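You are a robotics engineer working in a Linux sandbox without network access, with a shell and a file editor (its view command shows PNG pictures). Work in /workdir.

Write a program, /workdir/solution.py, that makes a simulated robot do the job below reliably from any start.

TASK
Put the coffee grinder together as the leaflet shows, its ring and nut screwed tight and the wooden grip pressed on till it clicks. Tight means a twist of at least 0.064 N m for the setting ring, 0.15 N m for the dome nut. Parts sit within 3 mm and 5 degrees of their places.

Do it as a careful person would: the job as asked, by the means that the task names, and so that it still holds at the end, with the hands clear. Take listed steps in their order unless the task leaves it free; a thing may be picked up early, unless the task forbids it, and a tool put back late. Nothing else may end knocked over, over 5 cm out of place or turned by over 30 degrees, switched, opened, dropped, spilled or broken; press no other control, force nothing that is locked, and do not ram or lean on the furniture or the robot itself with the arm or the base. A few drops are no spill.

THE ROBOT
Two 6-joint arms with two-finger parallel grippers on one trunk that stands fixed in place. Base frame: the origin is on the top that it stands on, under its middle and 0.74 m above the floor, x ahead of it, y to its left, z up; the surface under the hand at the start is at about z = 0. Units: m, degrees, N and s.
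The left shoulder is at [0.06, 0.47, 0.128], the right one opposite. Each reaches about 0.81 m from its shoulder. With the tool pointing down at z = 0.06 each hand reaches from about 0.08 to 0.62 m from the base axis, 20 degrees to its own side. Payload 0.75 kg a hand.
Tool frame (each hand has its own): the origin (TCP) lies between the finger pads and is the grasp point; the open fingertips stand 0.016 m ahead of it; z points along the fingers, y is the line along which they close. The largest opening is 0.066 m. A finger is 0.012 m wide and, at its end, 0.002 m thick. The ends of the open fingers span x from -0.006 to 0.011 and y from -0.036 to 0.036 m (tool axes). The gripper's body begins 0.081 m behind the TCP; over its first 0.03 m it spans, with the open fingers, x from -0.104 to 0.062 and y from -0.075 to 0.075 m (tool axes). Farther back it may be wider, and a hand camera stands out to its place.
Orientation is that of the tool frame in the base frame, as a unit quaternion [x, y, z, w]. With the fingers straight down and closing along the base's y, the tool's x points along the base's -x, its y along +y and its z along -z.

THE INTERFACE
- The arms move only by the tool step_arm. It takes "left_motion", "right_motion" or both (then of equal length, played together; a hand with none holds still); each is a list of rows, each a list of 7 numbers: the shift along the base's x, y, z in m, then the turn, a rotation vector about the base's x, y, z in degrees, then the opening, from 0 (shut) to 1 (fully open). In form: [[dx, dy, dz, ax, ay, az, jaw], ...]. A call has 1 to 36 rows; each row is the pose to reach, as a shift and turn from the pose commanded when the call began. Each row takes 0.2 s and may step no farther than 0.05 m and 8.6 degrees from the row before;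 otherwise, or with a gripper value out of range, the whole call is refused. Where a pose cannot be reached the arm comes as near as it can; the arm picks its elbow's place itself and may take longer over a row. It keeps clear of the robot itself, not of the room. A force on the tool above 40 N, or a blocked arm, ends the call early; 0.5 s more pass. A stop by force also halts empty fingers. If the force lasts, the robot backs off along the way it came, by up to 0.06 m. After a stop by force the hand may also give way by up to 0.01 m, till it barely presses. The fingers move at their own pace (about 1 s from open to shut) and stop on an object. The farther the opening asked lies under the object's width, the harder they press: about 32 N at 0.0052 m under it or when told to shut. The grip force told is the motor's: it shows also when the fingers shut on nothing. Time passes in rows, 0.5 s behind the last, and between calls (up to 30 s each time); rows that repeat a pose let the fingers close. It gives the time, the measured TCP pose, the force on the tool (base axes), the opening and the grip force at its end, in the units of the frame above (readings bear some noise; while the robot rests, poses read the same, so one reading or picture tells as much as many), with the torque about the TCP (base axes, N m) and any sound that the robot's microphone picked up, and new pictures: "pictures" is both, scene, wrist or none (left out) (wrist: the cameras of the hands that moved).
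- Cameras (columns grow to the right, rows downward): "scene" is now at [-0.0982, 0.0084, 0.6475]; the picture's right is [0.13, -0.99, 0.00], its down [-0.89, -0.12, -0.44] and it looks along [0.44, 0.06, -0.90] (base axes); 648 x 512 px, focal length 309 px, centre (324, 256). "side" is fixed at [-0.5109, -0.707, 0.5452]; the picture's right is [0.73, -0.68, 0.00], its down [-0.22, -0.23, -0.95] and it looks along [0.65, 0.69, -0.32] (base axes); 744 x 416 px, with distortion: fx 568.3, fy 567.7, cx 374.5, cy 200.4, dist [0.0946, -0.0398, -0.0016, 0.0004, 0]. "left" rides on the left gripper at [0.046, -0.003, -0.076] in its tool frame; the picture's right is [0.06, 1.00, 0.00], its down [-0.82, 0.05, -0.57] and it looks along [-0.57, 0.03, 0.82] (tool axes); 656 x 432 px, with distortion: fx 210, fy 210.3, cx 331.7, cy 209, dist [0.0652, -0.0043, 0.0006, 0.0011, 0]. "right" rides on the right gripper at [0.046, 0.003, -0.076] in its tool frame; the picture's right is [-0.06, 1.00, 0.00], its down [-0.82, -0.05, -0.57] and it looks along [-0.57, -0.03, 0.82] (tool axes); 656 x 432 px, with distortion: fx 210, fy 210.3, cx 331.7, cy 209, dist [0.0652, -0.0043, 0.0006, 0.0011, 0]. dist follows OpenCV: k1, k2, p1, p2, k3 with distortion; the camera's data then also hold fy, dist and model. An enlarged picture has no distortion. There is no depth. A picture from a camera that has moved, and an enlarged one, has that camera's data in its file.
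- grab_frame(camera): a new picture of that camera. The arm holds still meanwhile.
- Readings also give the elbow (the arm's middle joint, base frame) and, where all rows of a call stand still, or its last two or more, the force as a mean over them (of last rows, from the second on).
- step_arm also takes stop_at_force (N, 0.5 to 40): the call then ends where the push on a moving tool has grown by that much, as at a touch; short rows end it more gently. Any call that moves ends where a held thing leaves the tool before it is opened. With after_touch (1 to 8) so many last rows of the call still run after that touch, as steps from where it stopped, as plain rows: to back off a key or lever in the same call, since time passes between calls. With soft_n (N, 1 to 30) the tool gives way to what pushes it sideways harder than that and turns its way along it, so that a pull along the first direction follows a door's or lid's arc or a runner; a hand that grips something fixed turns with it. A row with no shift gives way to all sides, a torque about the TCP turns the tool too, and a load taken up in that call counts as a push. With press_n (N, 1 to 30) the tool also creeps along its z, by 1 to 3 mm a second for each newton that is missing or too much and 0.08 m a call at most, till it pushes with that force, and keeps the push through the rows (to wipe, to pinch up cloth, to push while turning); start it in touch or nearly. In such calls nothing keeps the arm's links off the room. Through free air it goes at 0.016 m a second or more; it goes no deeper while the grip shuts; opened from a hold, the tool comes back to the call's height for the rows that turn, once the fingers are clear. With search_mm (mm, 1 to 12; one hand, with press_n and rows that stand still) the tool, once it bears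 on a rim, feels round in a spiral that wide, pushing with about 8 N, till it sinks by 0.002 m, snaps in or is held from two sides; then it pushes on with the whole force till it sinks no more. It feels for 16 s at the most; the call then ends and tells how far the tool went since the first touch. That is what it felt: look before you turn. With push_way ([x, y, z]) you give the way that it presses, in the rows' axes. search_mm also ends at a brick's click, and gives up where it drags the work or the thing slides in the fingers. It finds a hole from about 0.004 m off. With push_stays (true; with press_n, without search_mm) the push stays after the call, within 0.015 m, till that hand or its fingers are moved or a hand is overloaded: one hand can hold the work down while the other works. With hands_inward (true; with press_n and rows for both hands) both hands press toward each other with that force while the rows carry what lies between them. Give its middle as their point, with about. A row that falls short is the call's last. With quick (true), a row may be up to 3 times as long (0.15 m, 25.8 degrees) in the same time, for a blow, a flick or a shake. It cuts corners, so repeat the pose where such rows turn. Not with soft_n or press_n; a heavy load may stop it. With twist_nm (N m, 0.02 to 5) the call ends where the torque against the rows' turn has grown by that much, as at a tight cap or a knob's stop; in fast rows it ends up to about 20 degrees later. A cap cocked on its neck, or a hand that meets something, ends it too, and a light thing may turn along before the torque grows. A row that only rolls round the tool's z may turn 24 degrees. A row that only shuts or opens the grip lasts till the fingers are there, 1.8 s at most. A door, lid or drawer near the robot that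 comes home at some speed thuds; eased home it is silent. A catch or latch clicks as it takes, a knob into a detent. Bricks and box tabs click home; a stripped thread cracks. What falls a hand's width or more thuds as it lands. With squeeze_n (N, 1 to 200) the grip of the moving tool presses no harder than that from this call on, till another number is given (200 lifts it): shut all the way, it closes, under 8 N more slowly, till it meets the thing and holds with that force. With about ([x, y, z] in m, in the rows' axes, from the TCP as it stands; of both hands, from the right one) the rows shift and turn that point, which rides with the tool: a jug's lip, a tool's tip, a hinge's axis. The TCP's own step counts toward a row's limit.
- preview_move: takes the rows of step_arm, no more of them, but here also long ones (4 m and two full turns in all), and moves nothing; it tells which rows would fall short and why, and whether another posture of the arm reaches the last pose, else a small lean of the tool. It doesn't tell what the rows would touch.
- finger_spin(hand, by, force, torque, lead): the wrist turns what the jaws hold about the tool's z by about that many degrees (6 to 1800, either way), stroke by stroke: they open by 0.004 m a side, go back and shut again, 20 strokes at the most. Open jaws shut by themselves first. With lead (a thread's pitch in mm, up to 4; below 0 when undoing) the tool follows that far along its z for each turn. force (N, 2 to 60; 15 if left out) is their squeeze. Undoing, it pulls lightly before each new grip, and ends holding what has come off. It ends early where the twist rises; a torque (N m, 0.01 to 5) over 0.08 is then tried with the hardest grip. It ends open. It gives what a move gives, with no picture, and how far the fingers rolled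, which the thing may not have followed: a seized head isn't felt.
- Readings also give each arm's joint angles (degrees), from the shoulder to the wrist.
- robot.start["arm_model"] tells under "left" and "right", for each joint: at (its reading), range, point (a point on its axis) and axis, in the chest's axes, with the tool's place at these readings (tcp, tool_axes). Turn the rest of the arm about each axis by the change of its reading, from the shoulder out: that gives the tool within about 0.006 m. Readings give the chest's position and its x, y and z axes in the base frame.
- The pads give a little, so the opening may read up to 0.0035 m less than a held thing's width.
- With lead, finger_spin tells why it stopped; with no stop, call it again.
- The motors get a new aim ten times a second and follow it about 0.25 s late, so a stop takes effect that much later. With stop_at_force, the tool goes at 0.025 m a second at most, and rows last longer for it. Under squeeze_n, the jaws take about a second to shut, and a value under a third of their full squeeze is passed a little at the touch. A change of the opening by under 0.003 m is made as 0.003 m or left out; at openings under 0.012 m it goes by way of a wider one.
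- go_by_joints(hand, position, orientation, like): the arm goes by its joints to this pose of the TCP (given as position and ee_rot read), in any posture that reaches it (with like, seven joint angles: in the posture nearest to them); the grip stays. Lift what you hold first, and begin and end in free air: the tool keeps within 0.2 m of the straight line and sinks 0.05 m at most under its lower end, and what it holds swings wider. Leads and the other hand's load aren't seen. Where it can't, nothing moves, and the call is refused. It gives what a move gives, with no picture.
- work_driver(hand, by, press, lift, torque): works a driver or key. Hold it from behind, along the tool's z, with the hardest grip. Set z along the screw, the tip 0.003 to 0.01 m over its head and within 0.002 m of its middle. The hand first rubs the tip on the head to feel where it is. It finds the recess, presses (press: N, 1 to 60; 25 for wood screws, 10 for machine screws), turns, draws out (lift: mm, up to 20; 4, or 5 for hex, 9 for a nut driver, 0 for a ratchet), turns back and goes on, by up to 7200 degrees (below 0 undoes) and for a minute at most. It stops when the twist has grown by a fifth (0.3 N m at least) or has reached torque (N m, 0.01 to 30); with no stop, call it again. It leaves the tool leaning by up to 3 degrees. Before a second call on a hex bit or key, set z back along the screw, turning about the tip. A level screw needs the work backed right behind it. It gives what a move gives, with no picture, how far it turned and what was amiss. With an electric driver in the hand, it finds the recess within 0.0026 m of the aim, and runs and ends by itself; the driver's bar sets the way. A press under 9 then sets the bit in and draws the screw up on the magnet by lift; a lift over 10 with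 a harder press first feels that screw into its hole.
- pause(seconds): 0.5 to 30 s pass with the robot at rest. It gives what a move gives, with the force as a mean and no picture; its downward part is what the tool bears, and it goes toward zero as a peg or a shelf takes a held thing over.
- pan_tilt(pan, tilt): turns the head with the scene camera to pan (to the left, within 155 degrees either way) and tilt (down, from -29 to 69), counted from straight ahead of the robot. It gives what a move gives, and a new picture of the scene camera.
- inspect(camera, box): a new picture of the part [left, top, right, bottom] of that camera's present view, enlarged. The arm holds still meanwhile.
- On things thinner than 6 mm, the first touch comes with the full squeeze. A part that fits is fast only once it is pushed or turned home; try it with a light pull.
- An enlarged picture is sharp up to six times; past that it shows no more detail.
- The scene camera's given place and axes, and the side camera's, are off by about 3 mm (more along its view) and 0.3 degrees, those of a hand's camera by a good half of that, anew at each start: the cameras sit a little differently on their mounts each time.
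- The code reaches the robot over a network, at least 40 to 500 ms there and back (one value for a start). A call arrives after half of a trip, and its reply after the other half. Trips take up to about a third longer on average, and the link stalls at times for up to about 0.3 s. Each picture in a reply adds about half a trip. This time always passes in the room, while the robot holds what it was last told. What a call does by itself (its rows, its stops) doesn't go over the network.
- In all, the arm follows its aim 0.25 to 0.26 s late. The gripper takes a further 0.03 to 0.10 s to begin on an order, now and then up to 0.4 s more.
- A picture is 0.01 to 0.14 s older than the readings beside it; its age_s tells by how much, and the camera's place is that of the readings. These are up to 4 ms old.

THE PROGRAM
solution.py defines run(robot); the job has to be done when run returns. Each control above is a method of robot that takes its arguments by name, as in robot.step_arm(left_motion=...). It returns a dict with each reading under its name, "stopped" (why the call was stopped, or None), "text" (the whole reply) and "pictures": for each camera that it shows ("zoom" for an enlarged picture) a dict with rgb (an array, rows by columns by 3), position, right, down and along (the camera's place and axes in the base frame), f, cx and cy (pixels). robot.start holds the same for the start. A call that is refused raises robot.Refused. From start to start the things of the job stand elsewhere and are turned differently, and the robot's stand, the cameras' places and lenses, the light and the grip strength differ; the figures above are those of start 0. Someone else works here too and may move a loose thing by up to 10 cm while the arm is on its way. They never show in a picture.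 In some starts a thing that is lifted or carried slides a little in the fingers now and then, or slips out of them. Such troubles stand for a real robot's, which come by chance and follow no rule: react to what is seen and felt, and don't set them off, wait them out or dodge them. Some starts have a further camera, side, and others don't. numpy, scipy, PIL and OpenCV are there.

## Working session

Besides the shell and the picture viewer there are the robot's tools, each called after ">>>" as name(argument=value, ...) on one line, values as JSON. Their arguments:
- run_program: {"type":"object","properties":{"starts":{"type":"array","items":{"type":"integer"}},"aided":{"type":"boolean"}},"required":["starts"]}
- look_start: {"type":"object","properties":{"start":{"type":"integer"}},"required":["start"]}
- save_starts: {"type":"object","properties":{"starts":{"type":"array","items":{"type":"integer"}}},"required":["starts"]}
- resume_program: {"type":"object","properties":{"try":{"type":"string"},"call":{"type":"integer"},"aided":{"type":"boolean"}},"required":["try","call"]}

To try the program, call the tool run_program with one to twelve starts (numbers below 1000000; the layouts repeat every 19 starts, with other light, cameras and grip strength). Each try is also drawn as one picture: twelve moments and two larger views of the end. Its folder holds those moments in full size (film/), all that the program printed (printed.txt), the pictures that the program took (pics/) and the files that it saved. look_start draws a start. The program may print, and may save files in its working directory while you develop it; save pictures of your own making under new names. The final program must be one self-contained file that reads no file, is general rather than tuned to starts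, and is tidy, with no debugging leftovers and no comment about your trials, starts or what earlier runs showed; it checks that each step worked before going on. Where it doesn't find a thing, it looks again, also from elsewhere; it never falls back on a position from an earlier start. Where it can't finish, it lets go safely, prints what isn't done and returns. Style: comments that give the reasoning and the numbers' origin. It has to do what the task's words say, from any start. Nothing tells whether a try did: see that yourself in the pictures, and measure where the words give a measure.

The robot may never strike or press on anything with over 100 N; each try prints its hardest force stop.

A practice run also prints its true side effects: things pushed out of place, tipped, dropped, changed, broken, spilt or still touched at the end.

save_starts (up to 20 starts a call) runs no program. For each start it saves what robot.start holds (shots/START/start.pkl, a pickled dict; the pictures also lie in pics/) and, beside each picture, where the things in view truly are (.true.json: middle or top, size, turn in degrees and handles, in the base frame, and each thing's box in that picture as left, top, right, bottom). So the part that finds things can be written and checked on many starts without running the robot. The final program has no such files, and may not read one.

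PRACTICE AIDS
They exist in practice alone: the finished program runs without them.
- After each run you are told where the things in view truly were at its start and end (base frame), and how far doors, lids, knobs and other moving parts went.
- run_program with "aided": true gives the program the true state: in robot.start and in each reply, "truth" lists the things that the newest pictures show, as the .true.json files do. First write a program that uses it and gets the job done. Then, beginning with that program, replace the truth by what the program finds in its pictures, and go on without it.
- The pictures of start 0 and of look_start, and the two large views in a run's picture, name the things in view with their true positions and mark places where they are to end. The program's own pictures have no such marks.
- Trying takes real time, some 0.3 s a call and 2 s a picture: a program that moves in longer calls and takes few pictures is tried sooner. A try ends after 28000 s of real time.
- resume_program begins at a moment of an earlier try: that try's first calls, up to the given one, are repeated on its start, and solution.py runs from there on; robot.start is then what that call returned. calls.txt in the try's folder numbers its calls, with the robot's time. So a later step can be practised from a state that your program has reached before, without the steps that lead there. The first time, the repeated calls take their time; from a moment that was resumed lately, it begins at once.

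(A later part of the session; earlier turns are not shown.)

```bash
cd /workdir/dev; cat src/70_hands.py
```

```text
# ---------------------------------------------------------------------------------------------
# Taking and leaving
# ---------------------------------------------------------------------------------------------

SPARE, LOOSE = 0.016, 0.010  # how much wider than a part the fingers open to take it, and to let it go
LEANS = (0, 15, -15, 30, -30, 45)
YAWS = rad(np.arange(0, 360, 30))
KEEP_OUT = 0.105  # a hand needs this much room from the grinder's axis to take something off the table


def backed(frame, distance):
    return shifted(frame, -distance * frame[:3, 2])


def burden(cell, arm, frames, opening, without=()):
    """How awkward it is for the hand to be at these poses: near things, or near the end of a joint's
    range. Infinite where it can't be. Only the fingertips may come right down to the table."""
    path = []
    for frame in frames:
        path.append(arm.joints_for(frame))
        if np.any((path[-1] < LOWEST) | (path[-1] > HIGHEST)):
            return np.inf
    balls = np.array([arm.balls(q, min(opening, WIDEST)) for q in path])
    if np.min(balls[..., 2] - 1.25 * balls[..., 3]) < -MM:
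        return np.inf
    room = cell.distance(balls, (TABLE, *cell.arms, *without))
    spare = np.minimum(path - LOWEST, HIGHEST - path) / rad([5, 10, 25, 10, 12, 40])
    strain = np.sum(np.maximum(1 - spare, 0) ** 2, axis=1).max() + 0.05 * abs(path[0][5])
    return strain + np.mean(np.maximum(1 - room / 0.012, 0) ** 2) * 4 if room.min() > MM else np.inf


def is_handy(frame, slope=0.3):
    """Whether the hand points down within 60 degrees, with its fingers closing about level."""
    return frame[2, 2] < -0.49 and abs(frame[2, 1]) < slope


def dip(lean):
    """A leaning fingertip has one corner lower."""
    return max(6.1 * np.sin(lean), -4 * np.sin(lean)) * MM


def grasps(part, edges=False):
    """Ways to take a part, the plainest first: a cost, the tool's pose on the part as the fingers shut,
    and its pose afterwards. A hand that is tipped to one side pulls the part straight between its pads."""
    options = []
    for hold, tip in [(part.holds[0], tip) for tip in rad([0, 9, -9])] + [(hold, 0) for hold in part.edges * edges]:
        for lean, facing in itertools.product(rad(LEANS[:-1] if part is SHAFT else LEANS), hold.facings):
            held = hand_at(hold.point + UP * dip(lean), facing, lean)
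            cost = abs(lean) / rad(30) + 2.5 * bool(tip) + 2 * (hold is not part.holds[0])
            options.append((cost, held @ pose(GRIP_POINT, rx(tip)) @ pose(-GRIP_POINT), held))
    return sorted(options, key=lambda option: option[0])


def fallen_grasps(part, frame):
    """The same for a part that has fallen over. The hand comes from its top end or from its foot. Square to
    its axis the fingers reach 3 mm deeper, or they would have it by their very tips; the hopper has no room for that.
    The shaft is taken where it balances, since its cone would swing it round between the pads."""
    options = []
    for lean in rad(np.arange(-180, 180, 7.5)):
        point, _, facings = part.holds[int(np.cos(lean) < 0 or part is SHAFT)]
        point = np.r_[point[:2], max(point[2], 3 * MM + dip(lean))]
        if len(facings) > 8:
            facings = rad(ALL_ROUND) + bearing(frame[2])
        for facing in facings if part is not HOPPER or abs(np.cos(lean)) > 0.49 else ():
            held = backed(hand_at(point, facing, lean), -3 * MM * np.sin(lean) ** 4)
            tool = frame @ held
            if is_handy(tool, 0.6):
                options.append(((np.pi - lean_of(tool)) / rad(45) + 8 * abs(tool[2, 1]), held, held))
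    return sorted(options, key=lambda option: option[0])


def way_out(frame, part, grasp):
    """The direction in which an open hand leaves a part, and how far the part reaches beyond the
    fingertips that way. It goes up from a part that stands, and back along its fingers from a fallen one."""
    out = UP if is_upright(frame) else -(frame @ grasp)[:3, 2]
    return out, max(np.max((apply(frame, part.hull) - apply(frame @ grasp, GRIP_POINT)) @ out), 0.01)


def best_way(cell, part, goals, without=(), limit=np.inf, edges=False):
    """The easiest way to take a part and bring it to one of the goals, which are lists of its poses.
    Gives the arm, the grasp's two poses and the goal's key, or None."""
    frame, known = cell.frame_of(part), {}
    least, best = limit, None
    for (cost, grasp, held), arm in itertools.product(grasps(part, edges) if is_upright(frame) else fallen_grasps(part, frame), cell.arms):
        if cost >= least:
            break
        keys = [key for key, goal in goals.items() if is_handy(goal[0] @ held)]
        out, above = way_out(frame, part, grasp)
        picks = [shifted(frame @ grasp, shift) for shift in (out * 0.002, out * 0.015, out * (above + 0.03), UP * 0.03)]
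        cost += 1.5 * sum(failure[:2] == (part, arm) and norm(rotvec(failure[2].T @ grasp[:3, :3])) < rad(25) for failure in cell.failed)
        cost += burden(cell, arm, picks, part.width_at(grasp) + SPARE, (part, *without)) if keys else np.inf
        for key in keys:
            if cost >= least:
                break
            puts = [each @ held for each in goals[key]]
            same = (arm, *np.round(puts[0].ravel(), 3))  # a round part comes to the same pose in many ways
            if same not in known:
                known[same] = burden(cell, arm, puts, part.width_at(grasp) + LOOSE, (part, *without)) + 4 * abs(puts[0][2, 1])
            if cost + known[same] < least:
                least, best = cost + known[same], (arm, (grasp, held), key)
    return best


def make_way(cell, *busy):
    for arm in cell.arms:
        if arm not in busy:
            arm.park()


def close_on(cell, arm, part, grasp, held):
    """Comes down on a part, looking twice on the way, and shuts the fingers."""
    def aim(up):
        return shifted(cell.frame_of(part) @ grasp, out * up)

    def is_there(doubt):
        cell.belief.loosen(part, spread([doubt, doubt, 0], [0, 0, doubt * (1.3 if part is BODY else 4.5)]), part.shape.middle)
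        return cell.look(arm, part, least=min(0.4, part.shows - 0.1))

    width, (out, above) = part.width_at(grasp), way_out(cell.frame_of(part), part, grasp)
    make_way(cell, arm)
    cell.failed.append((part, arm, grasp[:3, :3]))  # should the part be needed again, another grasp is tried first
    arm.travel(aim(above + 0.03), width + SPARE)
    for up, doubts in ((above + 0.008, [1.5]), (2 * MM, [0, 2])):  # the first fit may have caught a shadow
        if not any(is_there(doubt) for doubt in doubts):
            cell.lose(part)
            raise Trouble(f'the {part} is not where it was')
        if not arm.line(aim(up), speed=0.06):
            raise Trouble(f'the {arm} met something over the {part}')
    arm.settle(aim(0), 1.5 * MM, height=1.2 * MM)
    cell.handled.add(part)
    arm.grip(0)
    if abs(arm.width() - width + 1.5 * MM) > 5 * MM:
        arm.grip(width + SPARE)
        arm.line(aim(above + 0.03))
        cell.lose(part)
        raise Trouble(f'the fingers missed the {part}')
    cell.hand_over(part, arm, spread([1, 1, 0.7], [2, 2, 4]))
    cell.belief.loosen(part, spread(0, [deg(norm(gap(grasp, held)[3:])), 0, 0]), part.hold)
    cell.presume(part, inv(held), [9, 0.4, 9], [1.5, 9, 9])  # the fingers centre what they take


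def see_load(cell, arm):
    """Sees how the part lies in the hand. It may have slid, swung between the pads and rolled about its own axis.
    Tells whether it was seen, and lies nearly enough as it did to go on."""
    def loosen(shift, turn):
        cell.belief.loosen(part, spread([shift, 0.2, shift], turn) + spread(0, [0, 0, 4], frame), apply(inv(frame), GRIP_POINT))

    def swung(angle):
        return pose(GRIP_POINT, ry(angle)) @ pose(-GRIP_POINT) @ frame

    def merit(angle):
        with cell.supposing(part, swung(angle)):
            return cell.fit(arm, picture, part, np.inf)[0] - 0.1 * bool(angle)

    part, frame = arm.load, cell.belief.values[arm.load]
    loosen(1.3, [0.7, 2.5, 1.5])
    if cell.look(arm, part, least=max(part.shows - 0.05, 0.4)):
        return True
    loosen(3, [1, 7, 6])
    picture, least = cell.picture(arm, apply(cell.frame_of(part), part.hull), 0.02), max(part.shows - 0.15, 0.36)
    if picture is None:
        return False
    share, angle = max((merit(angle), angle) for angle in rad(np.arange(-60, 61, 12)))
    if share >= least:
        cell.belief.values[part] = swung(angle)
        cell.fit(arm, picture, part, least)
    return share >= least and abs(angle) < rad(30)


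def lift_clear(cell, arm):
    """Lifts the load off any peg, socket or shaft that it is on."""
    frame = cell.frame_of(arm.load)
    on_grinder = norm((frame - cell.frame_of(BODY))[:2, 3]) < 0.1 and frame[2, 3] > 0.05
    arm.line(shifted(arm.tool(), UP * max(grinder_top(cell) + 0.01 - frame[2, 3] if on_grinder else 0.032, 0)), speed=0.05, free=not on_grinder)


def take(cell, arm, part, grasp):
    """Takes a part and lifts it. One that has slid far meanwhile is put straight back."""
    close_on(cell, arm, part, *grasp)
    start, width = arm.tool(), arm.width()
    lift_clear(cell, arm)
    if arm.width() < width - 3 * MM or not see_load(cell, arm):
        lower(cell, arm, lambda up: shifted(start, UP * up), 0)
        let_go(cell, arm, None, apply(cell.frame_of(part), part.hull)[:, 2].max() + 0.025)
        cell.lose(part)
        raise Trouble(f'the {part} has slid in the fingers')


def grinder_top(cell):
    return max(cell.frame_of(part)[2, 3] + part.height for part in (BODY, *cell.mounted()))


def lower(cell, arm, aim, floor):
    """Lowers the load in short strides till it bears on something. The arm is soft, so a stride
    presses with a few newtons only; in free air it trails by up to 4 mm and reads up to 4 N.
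    aim(up) is the tool's pose with the load that high over its place. Gives the height reached."""
    def height():
        return (arm.tool() @ cell.belief.values[arm.load] - aim(0) @ cell.belief.values[arm.load])[2, 3]

    up = height()
    while up > floor:
        up = max(up - 0.005, floor)
        arm.line(aim(up), speed=0.03, free=False)
        if height() - up > 0.005 or height() - up > 0.002 and arm.bears() > 6.5:
            break
    return height()


def let_go(cell, arm, carrier, clear):
    """Opens the fingers and lifts their tips to a height."""
    part = arm.load
    cell.hand_over(part, carrier, spread([0.7, 0.7, 1], 1.5))
    arm.grip(arm.width() + LOOSE)
    if not is_upright(cell.frame_of(part)):
        arm.line(backed(arm.tool(), 0.025), speed=0.05)
    arm.line(shifted(arm.tool(), UP * max(clear - apply(arm.tool(), GRIP_POINT)[2], 0.02)), speed=0.07)


def footprint(blocks, frame=np.eye(4)):
    """Blocks as upright rods that fill them: x, y, the top's height and the radius."""
    rods = []
    for x, y, z, a, b, h, r in blocks:
        grid = [np.linspace(r - half, half - r, int((half - r) / 0.008) + 1 + (half > r)) for half in (a, b)]
        rods += [(x + u, y + v, z + h, r) for u, v in itertools.product(*grid)]
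    rods = np.array(rods)
    return np.column_stack([apply(frame, rods[:, :3]), rods[:, 3]])


def footprints(cell):
    """Those of all that stands on the table, with the robot and the clutter under the key None."""
    loose = [part for part in cell.things() if cell.carriers[part] is None]
    return {None: footprint(np.r_[ROBOT_BLOCKS, cell.clutter])} | {part: footprint(part.blocks, cell.frame_of(part)) for part in loose}


def free_spots(cell, part, bodies=()):
    """Places on the table with room around the part, clear of the grinder's poses, the handiest first."""
    rods = np.concatenate([rods for thing, rods in footprints(cell).items() if thing is not part])
    radius = norm(((part.hull - part.shape.middle) @ cell.frame_of(part)[:3, :3].T)[:, :2], axis=1).max()
    spots = []
    for x, y in itertools.product(np.arange(0.08, 0.5, 0.02), np.arange(-0.3, 0.56, 0.02)):
        room = np.min(np.hypot(rods[:, 0] - x, rods[:, 1] - y) - rods[:, 3] - 0.3 * rods[:, 2]) - radius
        apart = min(norm(body[:2, 3] - (x, y)) for body in (cell.frame_of(BODY), *bodies)) - radius
        near, far = sorted(norm(arm.shoulder[:2] - (x, y)) for arm in cell.arms)
        if room > 0.004 and apart > KEEP_OUT and 0.2 < near < 0.55:
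            tight = max(0.04 - room, 0) * 6 + max(0.015 - room, 0) * 30 + max(KEEP_OUT + 0.02 - apart, 0) * 10
            spots.append((tight + max(far - 0.56, 0) + norm(cell.frame_of(part)[:2, 3] - (x, y)) / 2, x, y))
    return [np.array([x, y, 0]) for _, x, y in sorted(spots)]


def set_down(cell, arm, frame):
    """Puts the load on the table, or the shaft, which can't stand by itself, into its socket."""
    part = arm.load
    deep = 0.02 * (part is SHAFT and is_upright(frame))

    def aim(up):
        return shifted(cell.frame_of(BOARD) @ on_board if deep else frame, UP * up) @ inv(cell.belief.values[part])

    on_board = inv(cell.frame_of(BOARD)) @ frame if deep else None
    arm.travel(aim(deep + 0.03))
    see_load(cell, arm)
    if deep:
        cell.look(arm, BOARD)
    arm.line(aim(deep + 0.008), speed=0.06)
    if deep:
        arm.settle(aim(deep + 0.008), MM, cell.belief.values[part][:3, 3])
    if lower(cell, arm, aim, -3 * MM) > 0.012:
        raise Trouble(f'the {part} does not come down')
    let_go(cell, arm, None, apply(frame, part.hull)[:, 2].max() + 0.025)
    now = cell.frame_of(part)
    if is_upright(frame):
        cell.presume(part, pose((*now[:2, 3], frame[2, 3]), rz(yaw_of(now))), [9, 9, 0.3], [0.2, 0.2, 9])
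    else:  # it may roll
        cell.belief.loosen(part, spread([4, 4, 1], [4, 4, 8]) + spread(0, [0, 0, 15], now), part.shape.middle)
    if not cell.look(arm, part, least=0.4 if is_upright(frame) else part.shows):
        cell.lose(part)
        raise Trouble(f'the {part} did not stay where it was put')


def resting(part, spot, axes):
    """The pose of a part that rests with its middle over a spot."""
    return pose(spot - axes @ part.shape.middle * (1, 1, 0) - UP * np.min(part.shape.corners @ axes[2]), axes)


def on_table(part, spot, yaws=YAWS, tilt=0):
    """Goals for setting a part down. Their keys are the yaw and, for a part that isn't on its foot,
    how it is rolled. It mustn't be propped up by a tab."""
    heights = {roll: resting(part, spot, ry(tilt) @ rz(roll))[2, 3] for roll in (rad(ALL_ROUND) if tilt else [0])}
    rolls = [roll for roll, height in heights.items() if height < min(heights.values()) + MM]
    return {(yaw, roll): [shifted(resting(part, spot, rz(yaw) @ ry(tilt) @ rz(roll)), UP * up) for up in (0.002, 0.03)]
            for yaw in yaws for roll in rolls}


def carry(cell, part, places, way):
    arm, grasp, key = way
    take(cell, arm, part, grasp)
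    set_down(cell, arm, shifted(places[key][0], -UP * 0.002))


def could_bring(cell, part, frame, goals, limit=4):
    with cell.supposing(part, frame):
        return best_way(cell, part, goals, limit=limit) is not None


def move_aside(cell, part, goals, bodies=()):
    """Stands a part on a free spot from which it can be brought to one of the goals. If the body is yet
    to be slid, that spot is clear of the given poses, and any such spot does at a pinch."""
    spots = free_spots(cell, part, bodies)
    for choosy, spot in itertools.product((True, False)[:1 + bool(bodies)], spots[:30] + spots[30::3] + spots[31::3]):
        if not best_way(cell, part, on_table(part, spot), edges=True):
            continue
        yaws = YAWS
        if choosy:
            with cell.supposing(BODY, bodies[-1] if bodies else cell.frame_of(BODY)):
                good = [yaw for yaw in (YAWS if part.repeats else YAWS[:1]) if could_bring(cell, part, resting(part, spot, rz(yaw)), goals)]
            yaws = YAWS if good and not part.repeats else good
        places = on_table(part, spot, yaws)
        if way := best_way(cell, part, places, edges=True):
            return carry(cell, part, places, way)
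    raise Trouble(f'neither hand can move the {part}')


def turn_up(cell, part, goals=None):
    """At the table a hand can turn a fallen part by a good right angle. If that doesn't bring it onto its
    foot, it is laid on its side, or at least elsewhere, so that the next move gets it further."""
    spots, now = free_spots(cell, part), lean_of(cell.frame_of(part))
    tilts = [tilt for tilt in part.tilts[part is SHAFT:] if now - rad(115) < tilt < now + rad(20)]
    for tilt, spot in itertools.product(tilts, spots[:6] + spots[6:200:8]):
        places = on_table(part, spot, YAWS, tilt)
        further = goals or on_table(part, spot, YAWS, part.tilts[int(tilt > rad(100))])
        while way := best_way(cell, part, places):
            if not tilt or could_bring(cell, part, places[way[2]][0], further, 5):
                return carry(cell, part, places, way)
            places = {key: place for key, place in places.items() if key[0] != way[2][0]}
    raise Trouble(f'neither hand can stand the {part} up')


def fetch(cell, part, goals):
    """Takes a part so that it can be brought to one of the goals, by way of the table if need be.
    Gives the arm and the goal's key."""
    for arm in cell.arms:
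        if arm.load is part:
            back = inv(cell.belief.values[part])
            return arm, min(goals, key=lambda key: burden(cell, arm, [each @ back for each in goals[key]], arm.width() + LOOSE, (part,)))
    for _ in range(3):
        way = best_way(cell, part, goals)
        if way:
            take(cell, way[0], part, way[1])
            return way[0], way[2]
        (move_aside if is_upright(cell.frame_of(part)) else turn_up)(cell, part, goals)
    raise Trouble(f'neither hand can bring the {part} to its place')
```

View /workdir/runs/038_start192/film.png

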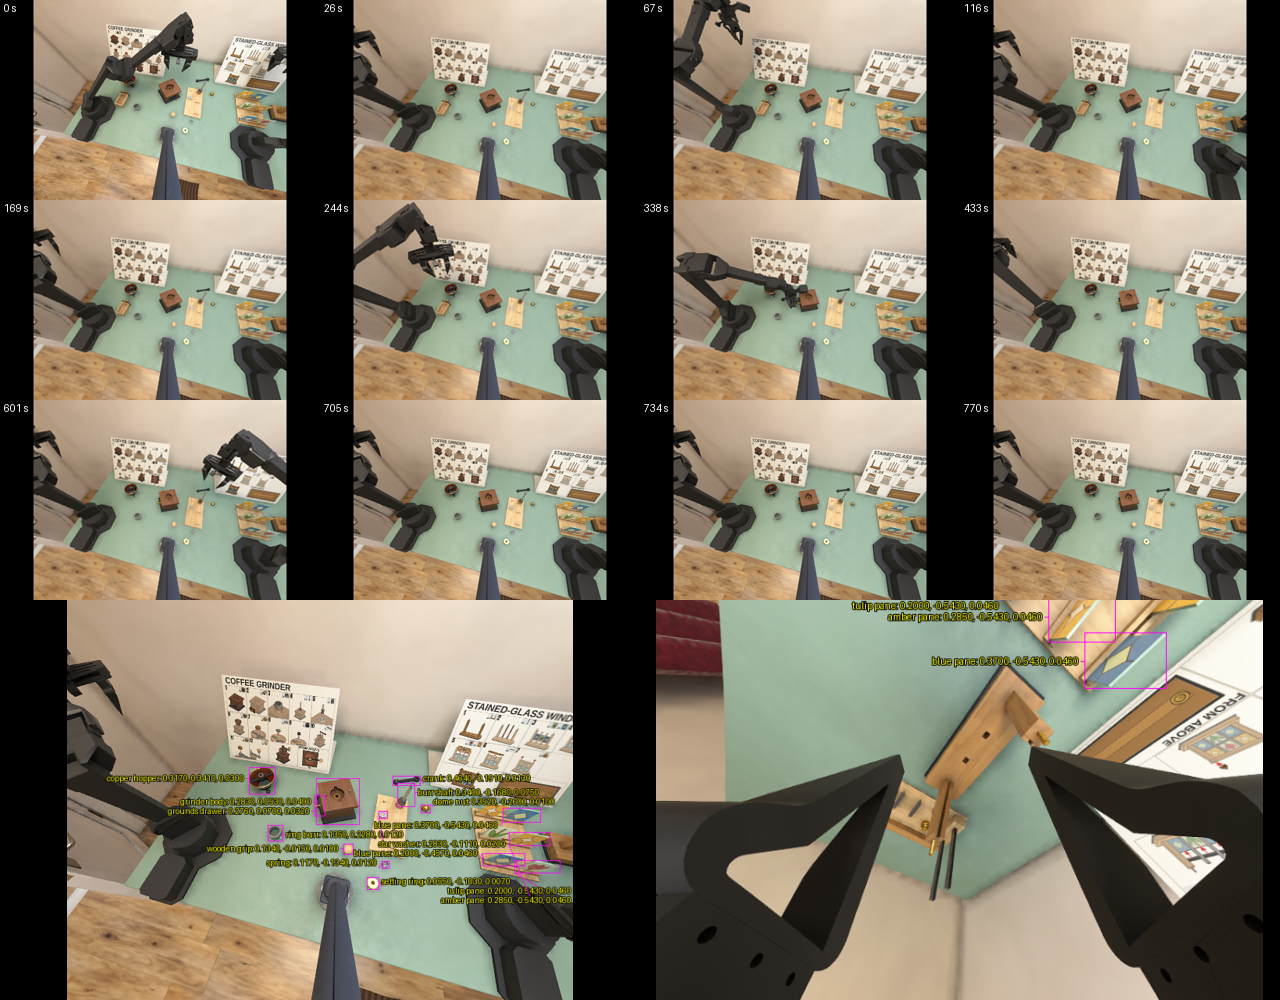

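View /workdir/runs/038_start198/film.png

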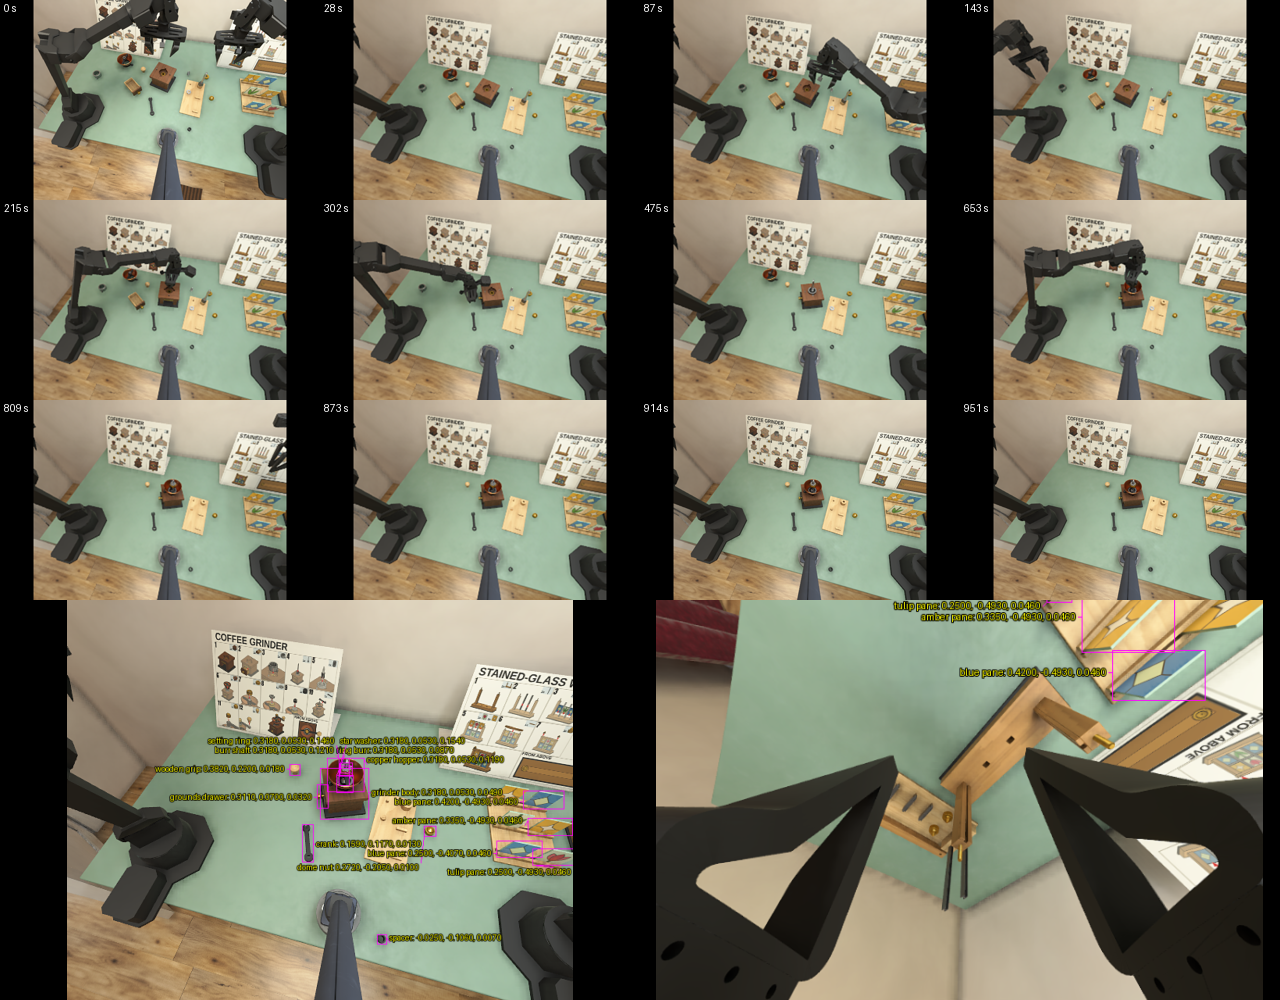

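```bash
cd /workdir/dev; cat src/75_find.py
```

```text
# ---------------------------------------------------------------------------------------------
# Finding things. Colour tells where a part may be, and its outline in an enlarged picture decides.
# ---------------------------------------------------------------------------------------------

# Warmth, greenness and brightness from the logarithms of red, green and blue. Counted from the
# table's own, they hardly change with the light or the camera.
TONES = np.array([[1, 0, -1], [-0.5, 1, -0.5], [1 / 3, 1 / 3, 1 / 3]], np.float32)
# In the order of the search: each part's tones, and the radius (mm) of a patch that has them.
LOOKS = {BODY: (0.57, -0.13, -0.75, 45), BOARD: (0.39, -0.05, 0.03, 50), HOPPER: (0.87, -0.14, -1.24, 36), DRAWER: (0.61, -0.04, -0.39, 28),
         SHAFT: (0.25, -0.06, -0.5, 8), WASHER: (0.1, -0.12, 0.09, 9), CRANK: (0.04, -0.08, -0.82, 8), BURR: (0.1, -0.04, -0.67, 20),
         GRIP: (0.46, -0.03, -0.02, 12), NUT: (0.88, 0.16, -0.48, 10), RING: (1.0, 0.13, -0.6, 12), SPACER: (0.0, 0.02, -1.4, 6),
         SPRING: (0.02, -0.08, -0.22, 7)}
ON_BOARD = {SHAFT: (0.025, 0.08, 0.008), WASHER: (-0.03, 0.02, 0.018)}  # in its socket, and on its peg
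PITCH = 0.003
GROUND = np.stack(np.meshgrid(np.arange(-0.06, 0.72, PITCH), np.arange(-0.81, 0.81, PITCH), indexing='ij'), axis=-1)
# Shares of an outline that count as a find from afar, and at a pinch for a big thing. By chance up to 0.45 of it is
# found, and up to 0.75 on print or on a thing of similar shape.
SURE, LIKELY = 0.78, 0.55


def corners_of(blocks):
    around = np.array([(np.cos(angle), np.sin(angle), z) for angle in rad(np.arange(22.5, 360, 45)) for z in (-1, 1)])
    radius = blocks[:, None, 6:] * (1, 1, 0)
    return blocks[:, None, :3] + (blocks[:, None, 3:6] - radius) * np.sign(around) + radius * around * 1.1


class Overview:
    """A camera's whole view, with its colours counted from the table's."""

    def __init__(self, cell, arm):
        self.cell, self.arm, self.picture = cell, arm, cell.picture(arm)
        self.back = inv(cell.eye(arm, self.picture)(cell.belief.values))
        self.reached = np.min([norm(GROUND - each.shoulder[:2], axis=-1) for each in cell.arms], axis=0) < 0.66
        self.robot = self.mask(corners_of(ROBOT_BLOCKS))
        for each in cell.arms:
            if each is arm:
                self.robot |= self.mask(apply(arm.tool(), fingers(arm.width()).corners).reshape(2, -1, 3))
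            else:
                q = each.joints()
                limbs = [each.shoulder, each.links(q)[0], apply(each.tool(q), (0, 0, -HAND)), apply(each.tool(q), GRIP_POINT)]
                self.robot |= self.mask(corners_of(np.array([(*p, 0.04, 0.04, 0.04, 0.04) for p in pair])).reshape(-1, 3) for pair in zip(limbs, limbs[1:]))
        tones = np.log(self.picture.rgb + np.float32(8)) @ TONES.T
        middle = (np.abs(GROUND - (arm.tool()[:2, 3] if arm else (0.25, 0))) < (0.25, 0.4)).all(axis=-1)
        samples = self.on_plane(tones, 0)[middle & self.reached & (self.on_plane(~self.robot, 0) > 0.9)]
        self.tones = tones - np.median(samples[samples[:, 1] > np.median(samples[:, 1])], axis=0)
        self.bare = (np.abs(self.tones) < (0.25, 0.06, 0.7)).all(axis=-1)

    def mask(self, clouds):
        """The pixels within the outlines of some clouds of points."""
        mask = np.zeros(self.picture.size[::-1], np.uint8)
        for cloud in clouds:
            seen = apply(self.back, cloud)
            if np.any(seen[:, 2] > 0.01):
                cv2.fillConvexPoly(mask, cv2.convexHull(self.picture.pixels(seen[seen[:, 2] > 0.01]).round().astype(np.int32)), 1)
        return mask > 0

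    def known(self, *but):
        clouds = [apply(self.cell.frame_of(part), corners_of(part.blocks)) for part in self.cell.things() if part not in but]
        return self.robot | self.mask(np.concatenate(clouds) if clouds else [])

    def on_plane(self, image, height, ground=GROUND):
        """An image as it falls on the ground's grid, lifted to a height."""
        pixels = self.picture.pixels(apply(self.back, np.dstack([ground, np.full(ground.shape[:2], height)])))
        return cv2.remap(image.astype(np.float32), pixels.astype(np.float32), None, cv2.INTER_LINEAR)

    def spots(self, part, count):
        """The likeliest places of a part: patches that nothing else explains, with free table around
        them. Colour only ranks them, since metal may glare."""
        *tone, core = LOOKS[part]
        height = min(part.height * 0.6, 0.025) if part is not BODY else 0.06
        known = cv2.dilate(self.known(BOARD).astype(np.uint8), np.ones((3, 3))) > 0
        if BOARD in self.cell.things():
            board = self.known() & ~known
            known |= board.any() and board & (np.abs(self.tones - np.median(self.tones[board], axis=0)) < (0.15, 0.06, 0.25)).all(axis=-1)
        tones, odd = self.on_plane(self.tones * ~known[..., None], height), 1 - self.on_plane(self.bare | known, height)
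        misfit = np.sum(((cv2.GaussianBlur(tones, (0, 0), core * MM / PITCH / 2) - tone) / (0.15, 0.05, 0.3)) ** 2, axis=-1)
        inner, outer = (2 * int(radius * MM / PITCH) + 1 for radius in (1.5 * core + 3, 2 * core + 12))
        around = (cv2.blur(odd, (outer, outer)) * outer ** 2 - cv2.blur(odd, (inner, inner)) * inner ** 2) / (outer ** 2 - inner ** 2)
        merit = (cv2.GaussianBlur(odd, (0, 0), core * MM / PITCH / 2) - around - np.minimum(misfit, 12) / 24) * self.reached
        spots = []
        while len(spots) < count and merit.max() > 0.03:
            spots.append(np.r_[GROUND[np.unravel_index(merit.argmax(), merit.shape)], height])
            merit[norm(GROUND - spots[-1][:2], axis=-1) < 2 * core * MM + 0.01] = 0
        return spots

    def clutter(self):
        """Blocks for all else that stands on the table. A thing is taken to be as tall as the picture
        allows, up to the height of the leaflets."""
        other = cv2.morphologyEx((~self.bare & ~self.known()).astype(np.uint8), cv2.MORPH_OPEN, np.ones((7, 7)))
        ground, heights = GROUND[3::7, 3::7], np.arange(0, 0.265, 0.02)
        solid = np.cumprod([self.on_plane(~other.astype(bool), height, ground) < 0.5 for height in heights], axis=0)
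        blocks = []
        for row, tops in zip(ground, solid.sum(axis=0)):
            for top, run in itertools.groupby(zip(np.ceil(tops / 2) * 0.04, row), key=lambda item: item[0]):
                places = [place for _, place in run]
                if top:
                    blocks.append((*np.mean(places, axis=0), top / 2, 3.5 * PITCH, 3.5 * PITCH * len(places), top / 2, 0))
        return np.array(blocks).reshape(-1, 7)


Guess = collections.namedtuple('Guess', 'evidence share part frame doubt fitted')
Hint = collections.namedtuple('Hint', 'share part place')
ASLANT = spread([4, 4, 5], [8, 8, 6])


def standing(cell, part, place, axes):
    """The pose of a part that rests with its middle over a place, and the doubt of that pose.
    On the board or across its edge it may lie higher, and aslant. On its side it may be rolled any way."""
    frame = resting(part, place * (1, 1, 0), axes)
    rolled = spread(0, [0, 0, 45 * (part.repeats > 1 and not is_upright(frame))], axes)
    if BOARD in cell.things() and block_distance(apply(inv(cell.frame_of(BOARD)) @ frame, part.hull) * (1, 1, 0), BOARD.blocks[:1]).min() < MM:
        return shifted(frame, UP * 0.008), ASLANT + rolled
    return frame, spread([3, 3, 0.3], [0.15, 0.15, 6]) if is_upright(frame) else spread([3, 3, 1], [3, 3, 6]) + rolled


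def home(cell, part):
    """A special pose that a lost part may have, and its doubt: on its seat if it was last over that, or its own on the board."""
    if part in cell.upset and part in PARTS[2:] and {*PARTS[:PARTS.index(part)]} <= {BODY, *cell.mounted()} and BODY not in cell.lost:
        seat = seat_of(cell, part, 0, 2 * MM)[:3, 3]
        if norm((cell.upset[part][:3, 3] - seat)[:2]) < 0.04:
            return pose(seat, rz(yaw_of(cell.upset[part]))), spread([1.5, 1.5, 3], [3, 3, 15])
    if part in ON_BOARD and BOARD in cell.things():
        return cell.frame_of(BOARD) @ pose(ON_BOARD[part]), spread([1.5, 1.5, 0.3], [0.7, 0.7, 15])
    return None


def try_out(cell, arm, picture, part, frame, doubt):
    """Each edge that is found adds to the evidence for a pose, and each missing one takes from it.
    The share of the outline that is found counts for less if the part is mostly hidden."""
    cell.note(part, frame, doubt)
    score, fitted = cell.fit(arm, picture, part, least=np.inf)
    points, shown = cell.in_sight(arm, picture, part)
    cell.lost.add(part)
    return Guess(points * (score - LIKELY), score * min(1, 2 * shown), part, frame, doubt, fitted)


def inside_another(cell, part, frame):
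    core = apply(frame, part.shape.middle + 0.6 * (part.hull - part.shape.middle))
    return any(np.mean(block_distance(apply(inv(cell.frame_of(other)), core), other.blocks[1:5] if other is BOARD else other.blocks) < 0) > 0.2
               for other in cell.things())


def guess_home(cell, arm, part):
    """With no search there are fewer chance fits, so a smaller share will do."""
    expected = home(cell, part)
    picture = expected and cell.picture(arm, apply(expected[0], part.hull), 0.01)
    guess = picture and try_out(cell, arm, picture, part, *expected)
    return guess and guess._replace(share=guess.share + 0.2)


def guess_near(cell, arm, part, spot):
    """The best pose near a spot for each way in which the part may rest."""
    stances = part.stances if part in cell.upset else part.stances[:1]
    radii = [0.008 + 0.3 * norm(np.ptp(part.hull @ stance.T, axis=0)[:2]) for stance in stances]
    picture = cell.picture(arm, spot[None], part.shape.reach + max(radii))
    if picture is None:
        return []
    eye, guesses = cell.eye(arm, picture)(cell.belief.values), []

    def on_ray(point, axes):
        ray, height = point - eye[:3, 3], apply(standing(cell, part, spot, axes)[0], part.shape.middle)[2]
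        return standing(cell, part, eye[:3, 3] + ray * (height - eye[2, 3]) / ray[2], axes)

    for stance, radius in zip(stances, radii):
        repeats = part.repeats if abs(stance[2, 2]) > 0.99 else 1
        yaws = np.arange(0, 2 * np.pi / repeats, min(rad(15), 0.008 / part.shape.reach)) if repeats else [0]
        found = [eye @ frame for _, frame in search(picture, part.shape, [inv(eye) @ on_ray(spot, rz(yaw) @ stance)[0] for yaw in yaws], radius)]
        poses = [on_ray(apply(frame, part.shape.middle), rz(turn) @ frame[:3, :3])
                 for frame in found[:3 if repeats else 2] for turn in (0, np.pi)[:1 + (repeats == 1)]]
        for frame, _ in poses[:2]:
            # A long part slopes where one end lies on the board's edge, on a rail or on another part.
            if is_upright(frame) and (part is CRANK and frame[2, 3] > 0.005 or part in (CRANK, DRAWER) and part in cell.upset and arm):
                across = frame[:3, int(part is CRANK)]
                poses += [(nudged(frame, np.r_[0, 0, 0.005, across * slope], apply(frame, part.shape.middle)), ASLANT) for slope in rad([-12, 12])]
        tried = [try_out(cell, arm, picture, part, *each) for each in poses if not inside_another(cell, part, each[0])]
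        guesses += sorted((guess for guess in tried if not inside_another(cell, part, guess.fitted)), key=lambda guess: guess.evidence)[-1:]
    return sorted(guesses, key=lambda guess: -guess.evidence)


def guess_again(cell, arm, guess):
    """Tries a guess from another side, where a chance fit or the wrong way up doesn't hold."""
    picture = cell.picture(arm, apply(guess.fitted, guess.part.hull), 0.01)
    again = try_out(cell, arm, picture, guess.part, guess.fitted, guess.doubt) if picture else guess._replace(share=0)
    return again._replace(share=(guess.share + again.share) / 2)


def accept(cell, arm, guess):
    part = guess.part
    cell.note(part, guess.frame, guess.doubt)
    if part is BODY and BODY in cell.upset and cell.upset[BODY][:3, 0] @ guess.frame[:3, 0] < 0:
        turn_round(cell, BODY)
    if not cell.look(arm, part, least=0.35):
        cell.lost.add(part)
    elif guess.frame[2, 3] > 0.05 and (cell.frame_of(part) - seat_of(cell, part, 0))[2, 3] < 2.5 * MM:
        cell.hand_over(part, BODY, spread(0, 0))


def in_clutter(cell, guess):
    """Whether a guess lies at something much bigger than its part, whose print and edges give chance fits."""
    middle, radius = apply(guess.fitted, guess.part.shape.middle) * (1, 1, 0), 2 * guess.part.shape.reach + 0.01
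    around = np.array([middle + rz(yaw) @ (radius, 0, 0.01) for yaw in YAWS])
    return len(cell.clutter) > 0 and bool(np.mean(block_distance(around, cell.clutter) < MM) > 0.3)


def look_for_lost(view):
    """Notes the parts that are plainly seen; these leave fewer places for the others. How a small part has
    fallen can't be told from afar. Gives hints of places that call for a closer look."""
    cell, arm, hints = view.cell, view.arm, []
    for (count, for_big), part in itertools.product(((3, 0.7), (7, LIKELY)), LOOKS):
        if part not in cell.lost:
            continue
        big = part in (BODY, BOARD)
        least = for_big if big else np.inf if part in cell.upset else SURE
        near = (guess for spot in view.spots(part, count) for guess in guess_near(cell, arm, part, spot)[:1])
        guesses = []
        for guess in filter(None, itertools.chain([guess_home(cell, arm, part)], near)):
            guesses.append(guess)
            if guess.share > max(least, SURE):
                break
        guesses.sort(key=lambda guess: -guess.share)
        if guesses and guesses[0].share > least:
            accept(cell, arm, guesses[0])
        elif not big and count > 3:
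            hints += [(guess.share - in_clutter(cell, guess), part, apply(guess.fitted, part.shape.middle)) for guess in guesses[:4]]
            hints += [(1, part, apply(home(cell, part)[0], part.shape.middle))] if home(cell, part) else []
            hints += [(LIKELY, part, np.r_[cell.upset[part][:2, 3], 0.01])] if part in cell.upset else []
    return [Hint(*hint) for hint in hints]


def close_views(cell, place, heights=(0.07, 0.14, 0.22)):
    """Brings a hand's camera to where it sees a place from near by and aslant, and then to another side of it."""
    marks, options = place + 0.015 * np.array([(1, 0, 0), (-1, 0, 0), (0, 1, 0), (0, -1, 0)]), []
    backs = {thing: inv(cell.frame_of(thing)) for thing in cell.things()}
    for arm, height, facing, lean in itertools.product(cell.arms, heights, YAWS, rad([0, 30])):
        frame = hand_at(place + rz(facing) @ (-0.7 * height, 0, height), facing, lean)
        cost = burden(cell, arm, [frame, shifted(frame, -UP * 0.02)], WIDEST)
        if cost < np.inf and not arm.load:
            hidden = [thing.shape.hides(apply(back @ frame, CAMERA_PLACE[arm.name]), apply(back, marks)) for thing, back in backs.items()]
            options.append((cost + 12 * height - lean + 4 * np.mean(np.any(hidden, axis=0)), facing, arm, frame))
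    while options:
        _, facing, arm, frame = min(options, key=lambda option: option[0])
        make_way(cell, arm)
        arm.travel(frame, WIDEST)
        yield arm
        options = [(option[0] + (option[2] is not arm), *option[1:]) for option in options if np.cos(option[1] - facing) < 0.3]


def look_closely(cell, place):
    """Notes the lost part that is at a place, if there is one. At a draw it is taken to be on its foot,
    the more so if no hand has had it yet."""
    def merit(guess):
        return guess.share - guess.part.shows - 0.2 * in_clutter(cell, guess)

    views, guesses = close_views(cell, place), []
    arm = next(views, None)
    for part in sorted(cell.lost - {BODY, BOARD}, key=PARTS.index) if arm else ():
        if home(cell, part) and norm((home(cell, part)[0][:3, 3] - place)[:2]) < 0.02:
            guesses.append(guess_home(cell, arm, part))
        if place[2] < 0.08:
            guesses += guess_near(cell, arm, part, place)
    guesses = [guess for guess in guesses if guess and merit(guess) > -0.08]
    if guesses:
        arm = next(views, arm)
        best = max((guess_again(cell, arm, guess) for guess in guesses),
                   key=lambda guess: merit(guess) + (0.05 if guess.part in cell.handled else 0.2) * is_upright(guess.frame))
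        if merit(best) > 0:
            accept(cell, arm, best)


def turn_round(cell, thing):
    cell.belief.derive(thing, lambda values: values[thing] @ pose(axes=rz(np.pi)))


def tell_front(cell):
    """The body's outline is nearly the same from the front and from behind. Colour tells them apart:
    the opening shows the black base plate, where the back wall is as brown as the corners."""
    def views():
        yield None
        options = []
        for arm, side, skew, lean in itertools.product(cell.arms, (1, -1), rad([0, 25, -25, 50, -50]), rad([15, 0, 30, -15])):
            facing = side * np.pi / 2 + skew
            frame = cell.frame_of(BODY) @ hand_at(rz(facing) @ (-0.11, 0, 0.13), facing, lean)
            options.append((burden(cell, arm, [frame, shifted(frame, -UP * 0.015)], WIDEST) + abs(skew), arm, frame))
        for cost, arm, frame in sorted(options, key=lambda option: option[0])[:6:2]:
            if cost < np.inf:
                make_way(cell, arm)
                arm.travel(frame, WIDEST)
                see_body(cell, arm)
                yield arm

    for arm in views():
        body, eye = cell.frame_of(BODY), cell.eye(arm)(cell.belief.values)
        toward = unit(apply(inv(body), eye[:3, 3]) - (0, 0, 0.02))
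        side = np.sign(toward[1])
        points = np.array([(x, side * 48.5, z) for x in (-38, 38, -12, -6, 0, 6, 12) for z in (17, 20, 23)]) * MM
        hidden = np.any([shape.hides(inv(frame)[:3, 3], apply(inv(frame) @ inv(eye) @ body, points))
                         for shape, frame in cell.in_front(BODY, eye, None) + [(BODY.shape, inv(eye) @ body)]], axis=0)
        picture = abs(toward[1]) > 0.3 and not hidden[6:].any() and not hidden[:6].all() and cell.picture(arm, apply(body, points), 0.01)
        if picture:
            pixels = picture.pixels(apply(inv(eye) @ body, points))
            warmth = cv2.remap(np.log(cv2.blur(picture.rgb, (5, 5)) + np.float32(8)) @ TONES[0], pixels[None].astype(np.float32), None, cv2.INTER_LINEAR)[0]
            colder = np.median(warmth[:6][~hidden[:6]]) - np.median(warmth[6:])
            if not 0.12 < colder < 0.25:
                return turn_round(cell, BODY) if (colder > 0.2) != (side < 0) else None
    raise Trouble("the body's front cannot be seen")


def calibrate(cell, arm):
    """Looks at the nearest big thing from three sides, which tells the errors of the wrist's joints.
    From afar that thing may have been taken for standing the other way round."""
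    thing = min({BODY, BOARD} - cell.lost, key=lambda part: norm(cell.frame_of(part)[:3, 3] - arm.shoulder) - 0.2 * (part is BODY))
    place = cell.frame_of(thing)[:3, 3]
    heading = bearing(place - arm.shoulder)

    def is_seen():
        for least in (0.75, 0.75, 0.6, 0.6):
            if cell.look(arm, thing, least):
                return True
            turn_round(cell, thing)
        return False

    seen = []
    for facing, lean in rad([(0, 25), (90, 0), (-90, 0)]):
        frames = [hand_at(place - rz(heading) @ (back, 0, 0) + UP * 0.17, heading + facing, lean) for back in np.arange(0, 0.2, 0.02)]
        frames = [frame for frame in frames if burden(cell, arm, [frame, shifted(frame, -UP * 0.02)], WIDEST) < 1]
        if frames:
            make_way(cell, arm)
            arm.travel(frames[0], WIDEST)
            seen.append(is_seen())
    if seen and not any(seen):
        cell.lose(thing)
        raise Trouble(f'the {thing} is not where it was')
    arm.calibrated = True


def hidden_patches(view):
    """Places on the table that a view doesn't show, first the big ones that lie among the parts."""
    cell, ground = view.cell, GROUND[::5, ::5]
    rods = np.concatenate(list(footprints(cell).values()))
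    free = np.array([np.min(norm(row[:, None] - rods[:, :2], axis=-1) - rods[:, 3], axis=1) > 0.01 for row in ground])
    hidden = free & view.reached[::5, ::5] & (view.on_plane(~view.known(), 0.01, ground) < 0.5)
    middle = np.mean([(0.3, 0)] + [cell.frame_of(part)[:2, 3] for part in cell.things()], axis=0)
    merit = hidden * cv2.blur(np.float32(hidden), (7, 7)) * np.exp(-norm(ground - middle, axis=-1) / 0.3)
    while merit.max() > 0.04:
        place = ground[np.unravel_index(merit.argmax(), merit.shape)]
        merit[norm(ground - place, axis=-1) < 0.15] = 0
        yield np.r_[place, 0.01]


def other_views(view):
    """Views of the hands' cameras: of what is hidden from the head, and then from places all over the table."""
    cell = view.cell
    for place in itertools.islice(hidden_patches(view), 8):
        with contextlib.suppress(Trouble, StopIteration):
            yield Overview(cell, next(close_views(cell, place, (0.14, 0.22))))
    for (heading, turn), arm in itertools.product(((20, 90), (55, -90), (40, 0), (0, 60), (70, 0)), cell.arms):
        heading = arm.side * rad(heading)
        frame = hand_at(arm.shoulder + rz(heading) @ (0.4, 0, 0.13), heading + arm.side * rad(turn))
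        if not arm.load and burden(cell, arm, [frame, shifted(frame, -UP * 0.02)], WIDEST) < 2:
            make_way(cell, arm)
            arm.travel(frame, WIDEST)
            yield Overview(cell, arm)


def still_there(view, part):
    """A part that the head can't see well is taken to be where it was; a hand looks before it takes it."""
    cell, least = view.cell, 0.6 if part in (BODY, BOARD) else 0.4
    cell.belief.loosen(part, spread([1, 1, 0], [0, 0, 1]), part.shape.middle)
    hull = apply(cell.frame_of(part), part.hull)
    outline = view.mask([hull])
    picture = np.sum(outline & ~view.robot) > outline.sum() / 2 and cell.picture(None, hull, 0.008)
    return not picture or cell.in_sight(None, picture, part)[1] < 0.5 or cell.fit(None, picture, part, least)[0] >= least


def survey(cell):
    """Checks that all loose things are where they were, and looks for those that are missing: with the
    head, from near by at each likely place, from other points of view, and last at the unlikely places."""
    make_way(cell)
    cell.head = Picture(cell.call('pan_tilt', pan=14, tilt=58)['pictures']['scene']).pose  # the whole table is in view
    view = Overview(cell, None)
    for part in cell.things():
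        if cell.carriers[part] is None and not still_there(view, part):
            cell.lose(part)
    if CRANK in cell.mounted() and BODY not in cell.lost:
        with contextlib.suppress(Trouble):
            see_crank(cell, None)
    hints, views, looked_at = look_for_lost(view), other_views(view), []
    while True:
        cell.clutter = view.clutter()
        for arm in cell.arms:
            if not arm.calibrated and {BODY, BOARD} - cell.lost:
                calibrate(cell, arm)
        missing = cell.lost - {BOARD}
        if not missing:
            return
        hints = [hint for hint in hints if hint.part in missing and all(norm(hint.place - place) > 0.015 for place in looked_at)]
        best = max(hints, key=lambda hint: hint.share) if hints and len(looked_at) < 20 else None
        if (not best or best.share < LIKELY) and (other := next(views, None)):
            hints += look_for_lost(other)
        elif best:
            looked_at.append(best.place)
            with contextlib.suppress(Trouble):
                look_closely(cell, best.place)
        else:
            raise Missing(f'the {" and the ".join(map(str, missing))} cannot be found')
```

```bash
cd /workdir/runs/038_start192; ls | head; ls pics | wc -l; cut -c1-170 calls.txt | sed -n '150,460p' | awk 'NR<400' | grep -v "^$" | awk '{print substr($0,1,130)}' | sed -n '1,140p'
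```

```text
calls.txt
film
film.png
pics
printed.txt
solution.py
636
150 225.4 s step_arm
151 225.7 s grab_frame
152 226.1 s inspect
153 226.6 s inspect
154 227.0 s inspect
155 227.4 s inspect
156 227.8 s inspect
157 244.1 s step_arm
158 249.0 s step_arm
159 250.0 s step_arm
160 250.3 s inspect
161 252.3 s step_arm
162 252.5 s inspect
163 254.5 s step_arm
164 256.0 s step_arm
165 257.4 s step_arm
166 260.0 s step_arm
167 260.5 s inspect
168 263.5 s step_arm
169 263.8 s inspect
170 267.0 s step_arm
171 267.2 s inspect
172 269.2 s step_arm
173 270.8 s step_arm
174 272.1 s step_arm
175 274.3 s step_arm
176 274.6 s inspect
177 285.7 s step_arm
178 285.9 s inspect
179 288.1 s step_arm
180 288.4 s inspect
181 290.4 s step_arm
182 291.9 s step_arm
183 293.8 s step_arm
184 296.0 s step_arm
185 296.2 s inspect
186 301.5 s step_arm
187 301.8 s inspect
188 302.3 s inspect
189 304.4 s step_arm
190 304.8 s inspect
191 306.8 s step_arm
192 308.6 s step_arm
193 310.3 s step_arm
194 312.1 s step_arm
195 313.9 s step_arm
196 315.7 s step_arm
197 317.6 s step_arm
198 319.6 s step_arm
199 321.0 s step_arm
200 323.2 s step_arm
201 325.4 s step_arm
202 327.4 s step_arm
203 329.8 s step_arm
204 331.7 s step_arm
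205 333.5 s step_arm
206 335.0 s step_arm
207 336.6 s step_arm
208 338.2 s step_arm
209 340.4 s step_arm
210 340.6 s inspect
211 341.1 s inspect
212 347.2 s step_arm
213 349.9 s step_arm
214 351.2 s pan_tilt
215 351.6 s grab_frame
216 352.0 s inspect
217 352.6 s inspect
218 353.1 s inspect
219 353.6 s inspect
220 354.0 s inspect
221 354.5 s inspect
222 354.9 s inspect
223 355.3 s inspect
224 355.7 s inspect
225 356.2 s inspect
226 356.6 s inspect
227 357.1 s inspect
228 357.6 s inspect
229 358.2 s inspect
230 358.9 s inspect
231 359.5 s inspect
232 360.2 s inspect
233 360.8 s inspect
234 361.4 s inspect
235 362.1 s inspect
236 362.7 s inspect
237 363.3 s inspect
238 369.1 s step_arm
239 370.3 s step_arm
240 370.5 s inspect
241 377.3 s step_arm
242 378.5 s step_arm
243 385.1 s step_arm
244 388.4 s step_arm
245 388.7 s grab_frame
246 389.1 s inspect
247 389.8 s inspect
248 390.5 s inspect
249 391.2 s inspect
250 391.9 s inspect
251 392.6 s inspect
252 393.2 s inspect
253 394.0 s inspect
254 399.6 s step_arm
255 404.6 s step_arm
256 404.8 s grab_frame
257 405.2 s inspect
258 406.0 s inspect
259 406.6 s inspect
260 407.3 s inspect
261 408.0 s inspect
262 408.6 s inspect
263 409.3 s inspect
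264 410.0 s inspect
265 410.6 s inspect
266 416.0 s step_arm
267 421.7 s step_arm
268 421.9 s grab_frame
269 422.3 s inspect
270 423.0 s inspect
271 423.7 s inspect
272 429.8 s step_arm
273 431.5 s step_arm
274 431.8 s grab_frame
275 432.3 s inspect
276 432.9 s inspect
277 433.5 s inspect
278 434.1 s inspect
279 434.8 s inspect
280 435.4 s inspect
281 436.1 s inspect
282 436.7 s inspect
283 437.4 s inspect
284 438.0 s inspect
285 443.5 s step_arm
286 446.1 s step_arm
287 452.1 s step_arm
288 453.7 s step_arm
289 453.9 s grab_frame
```

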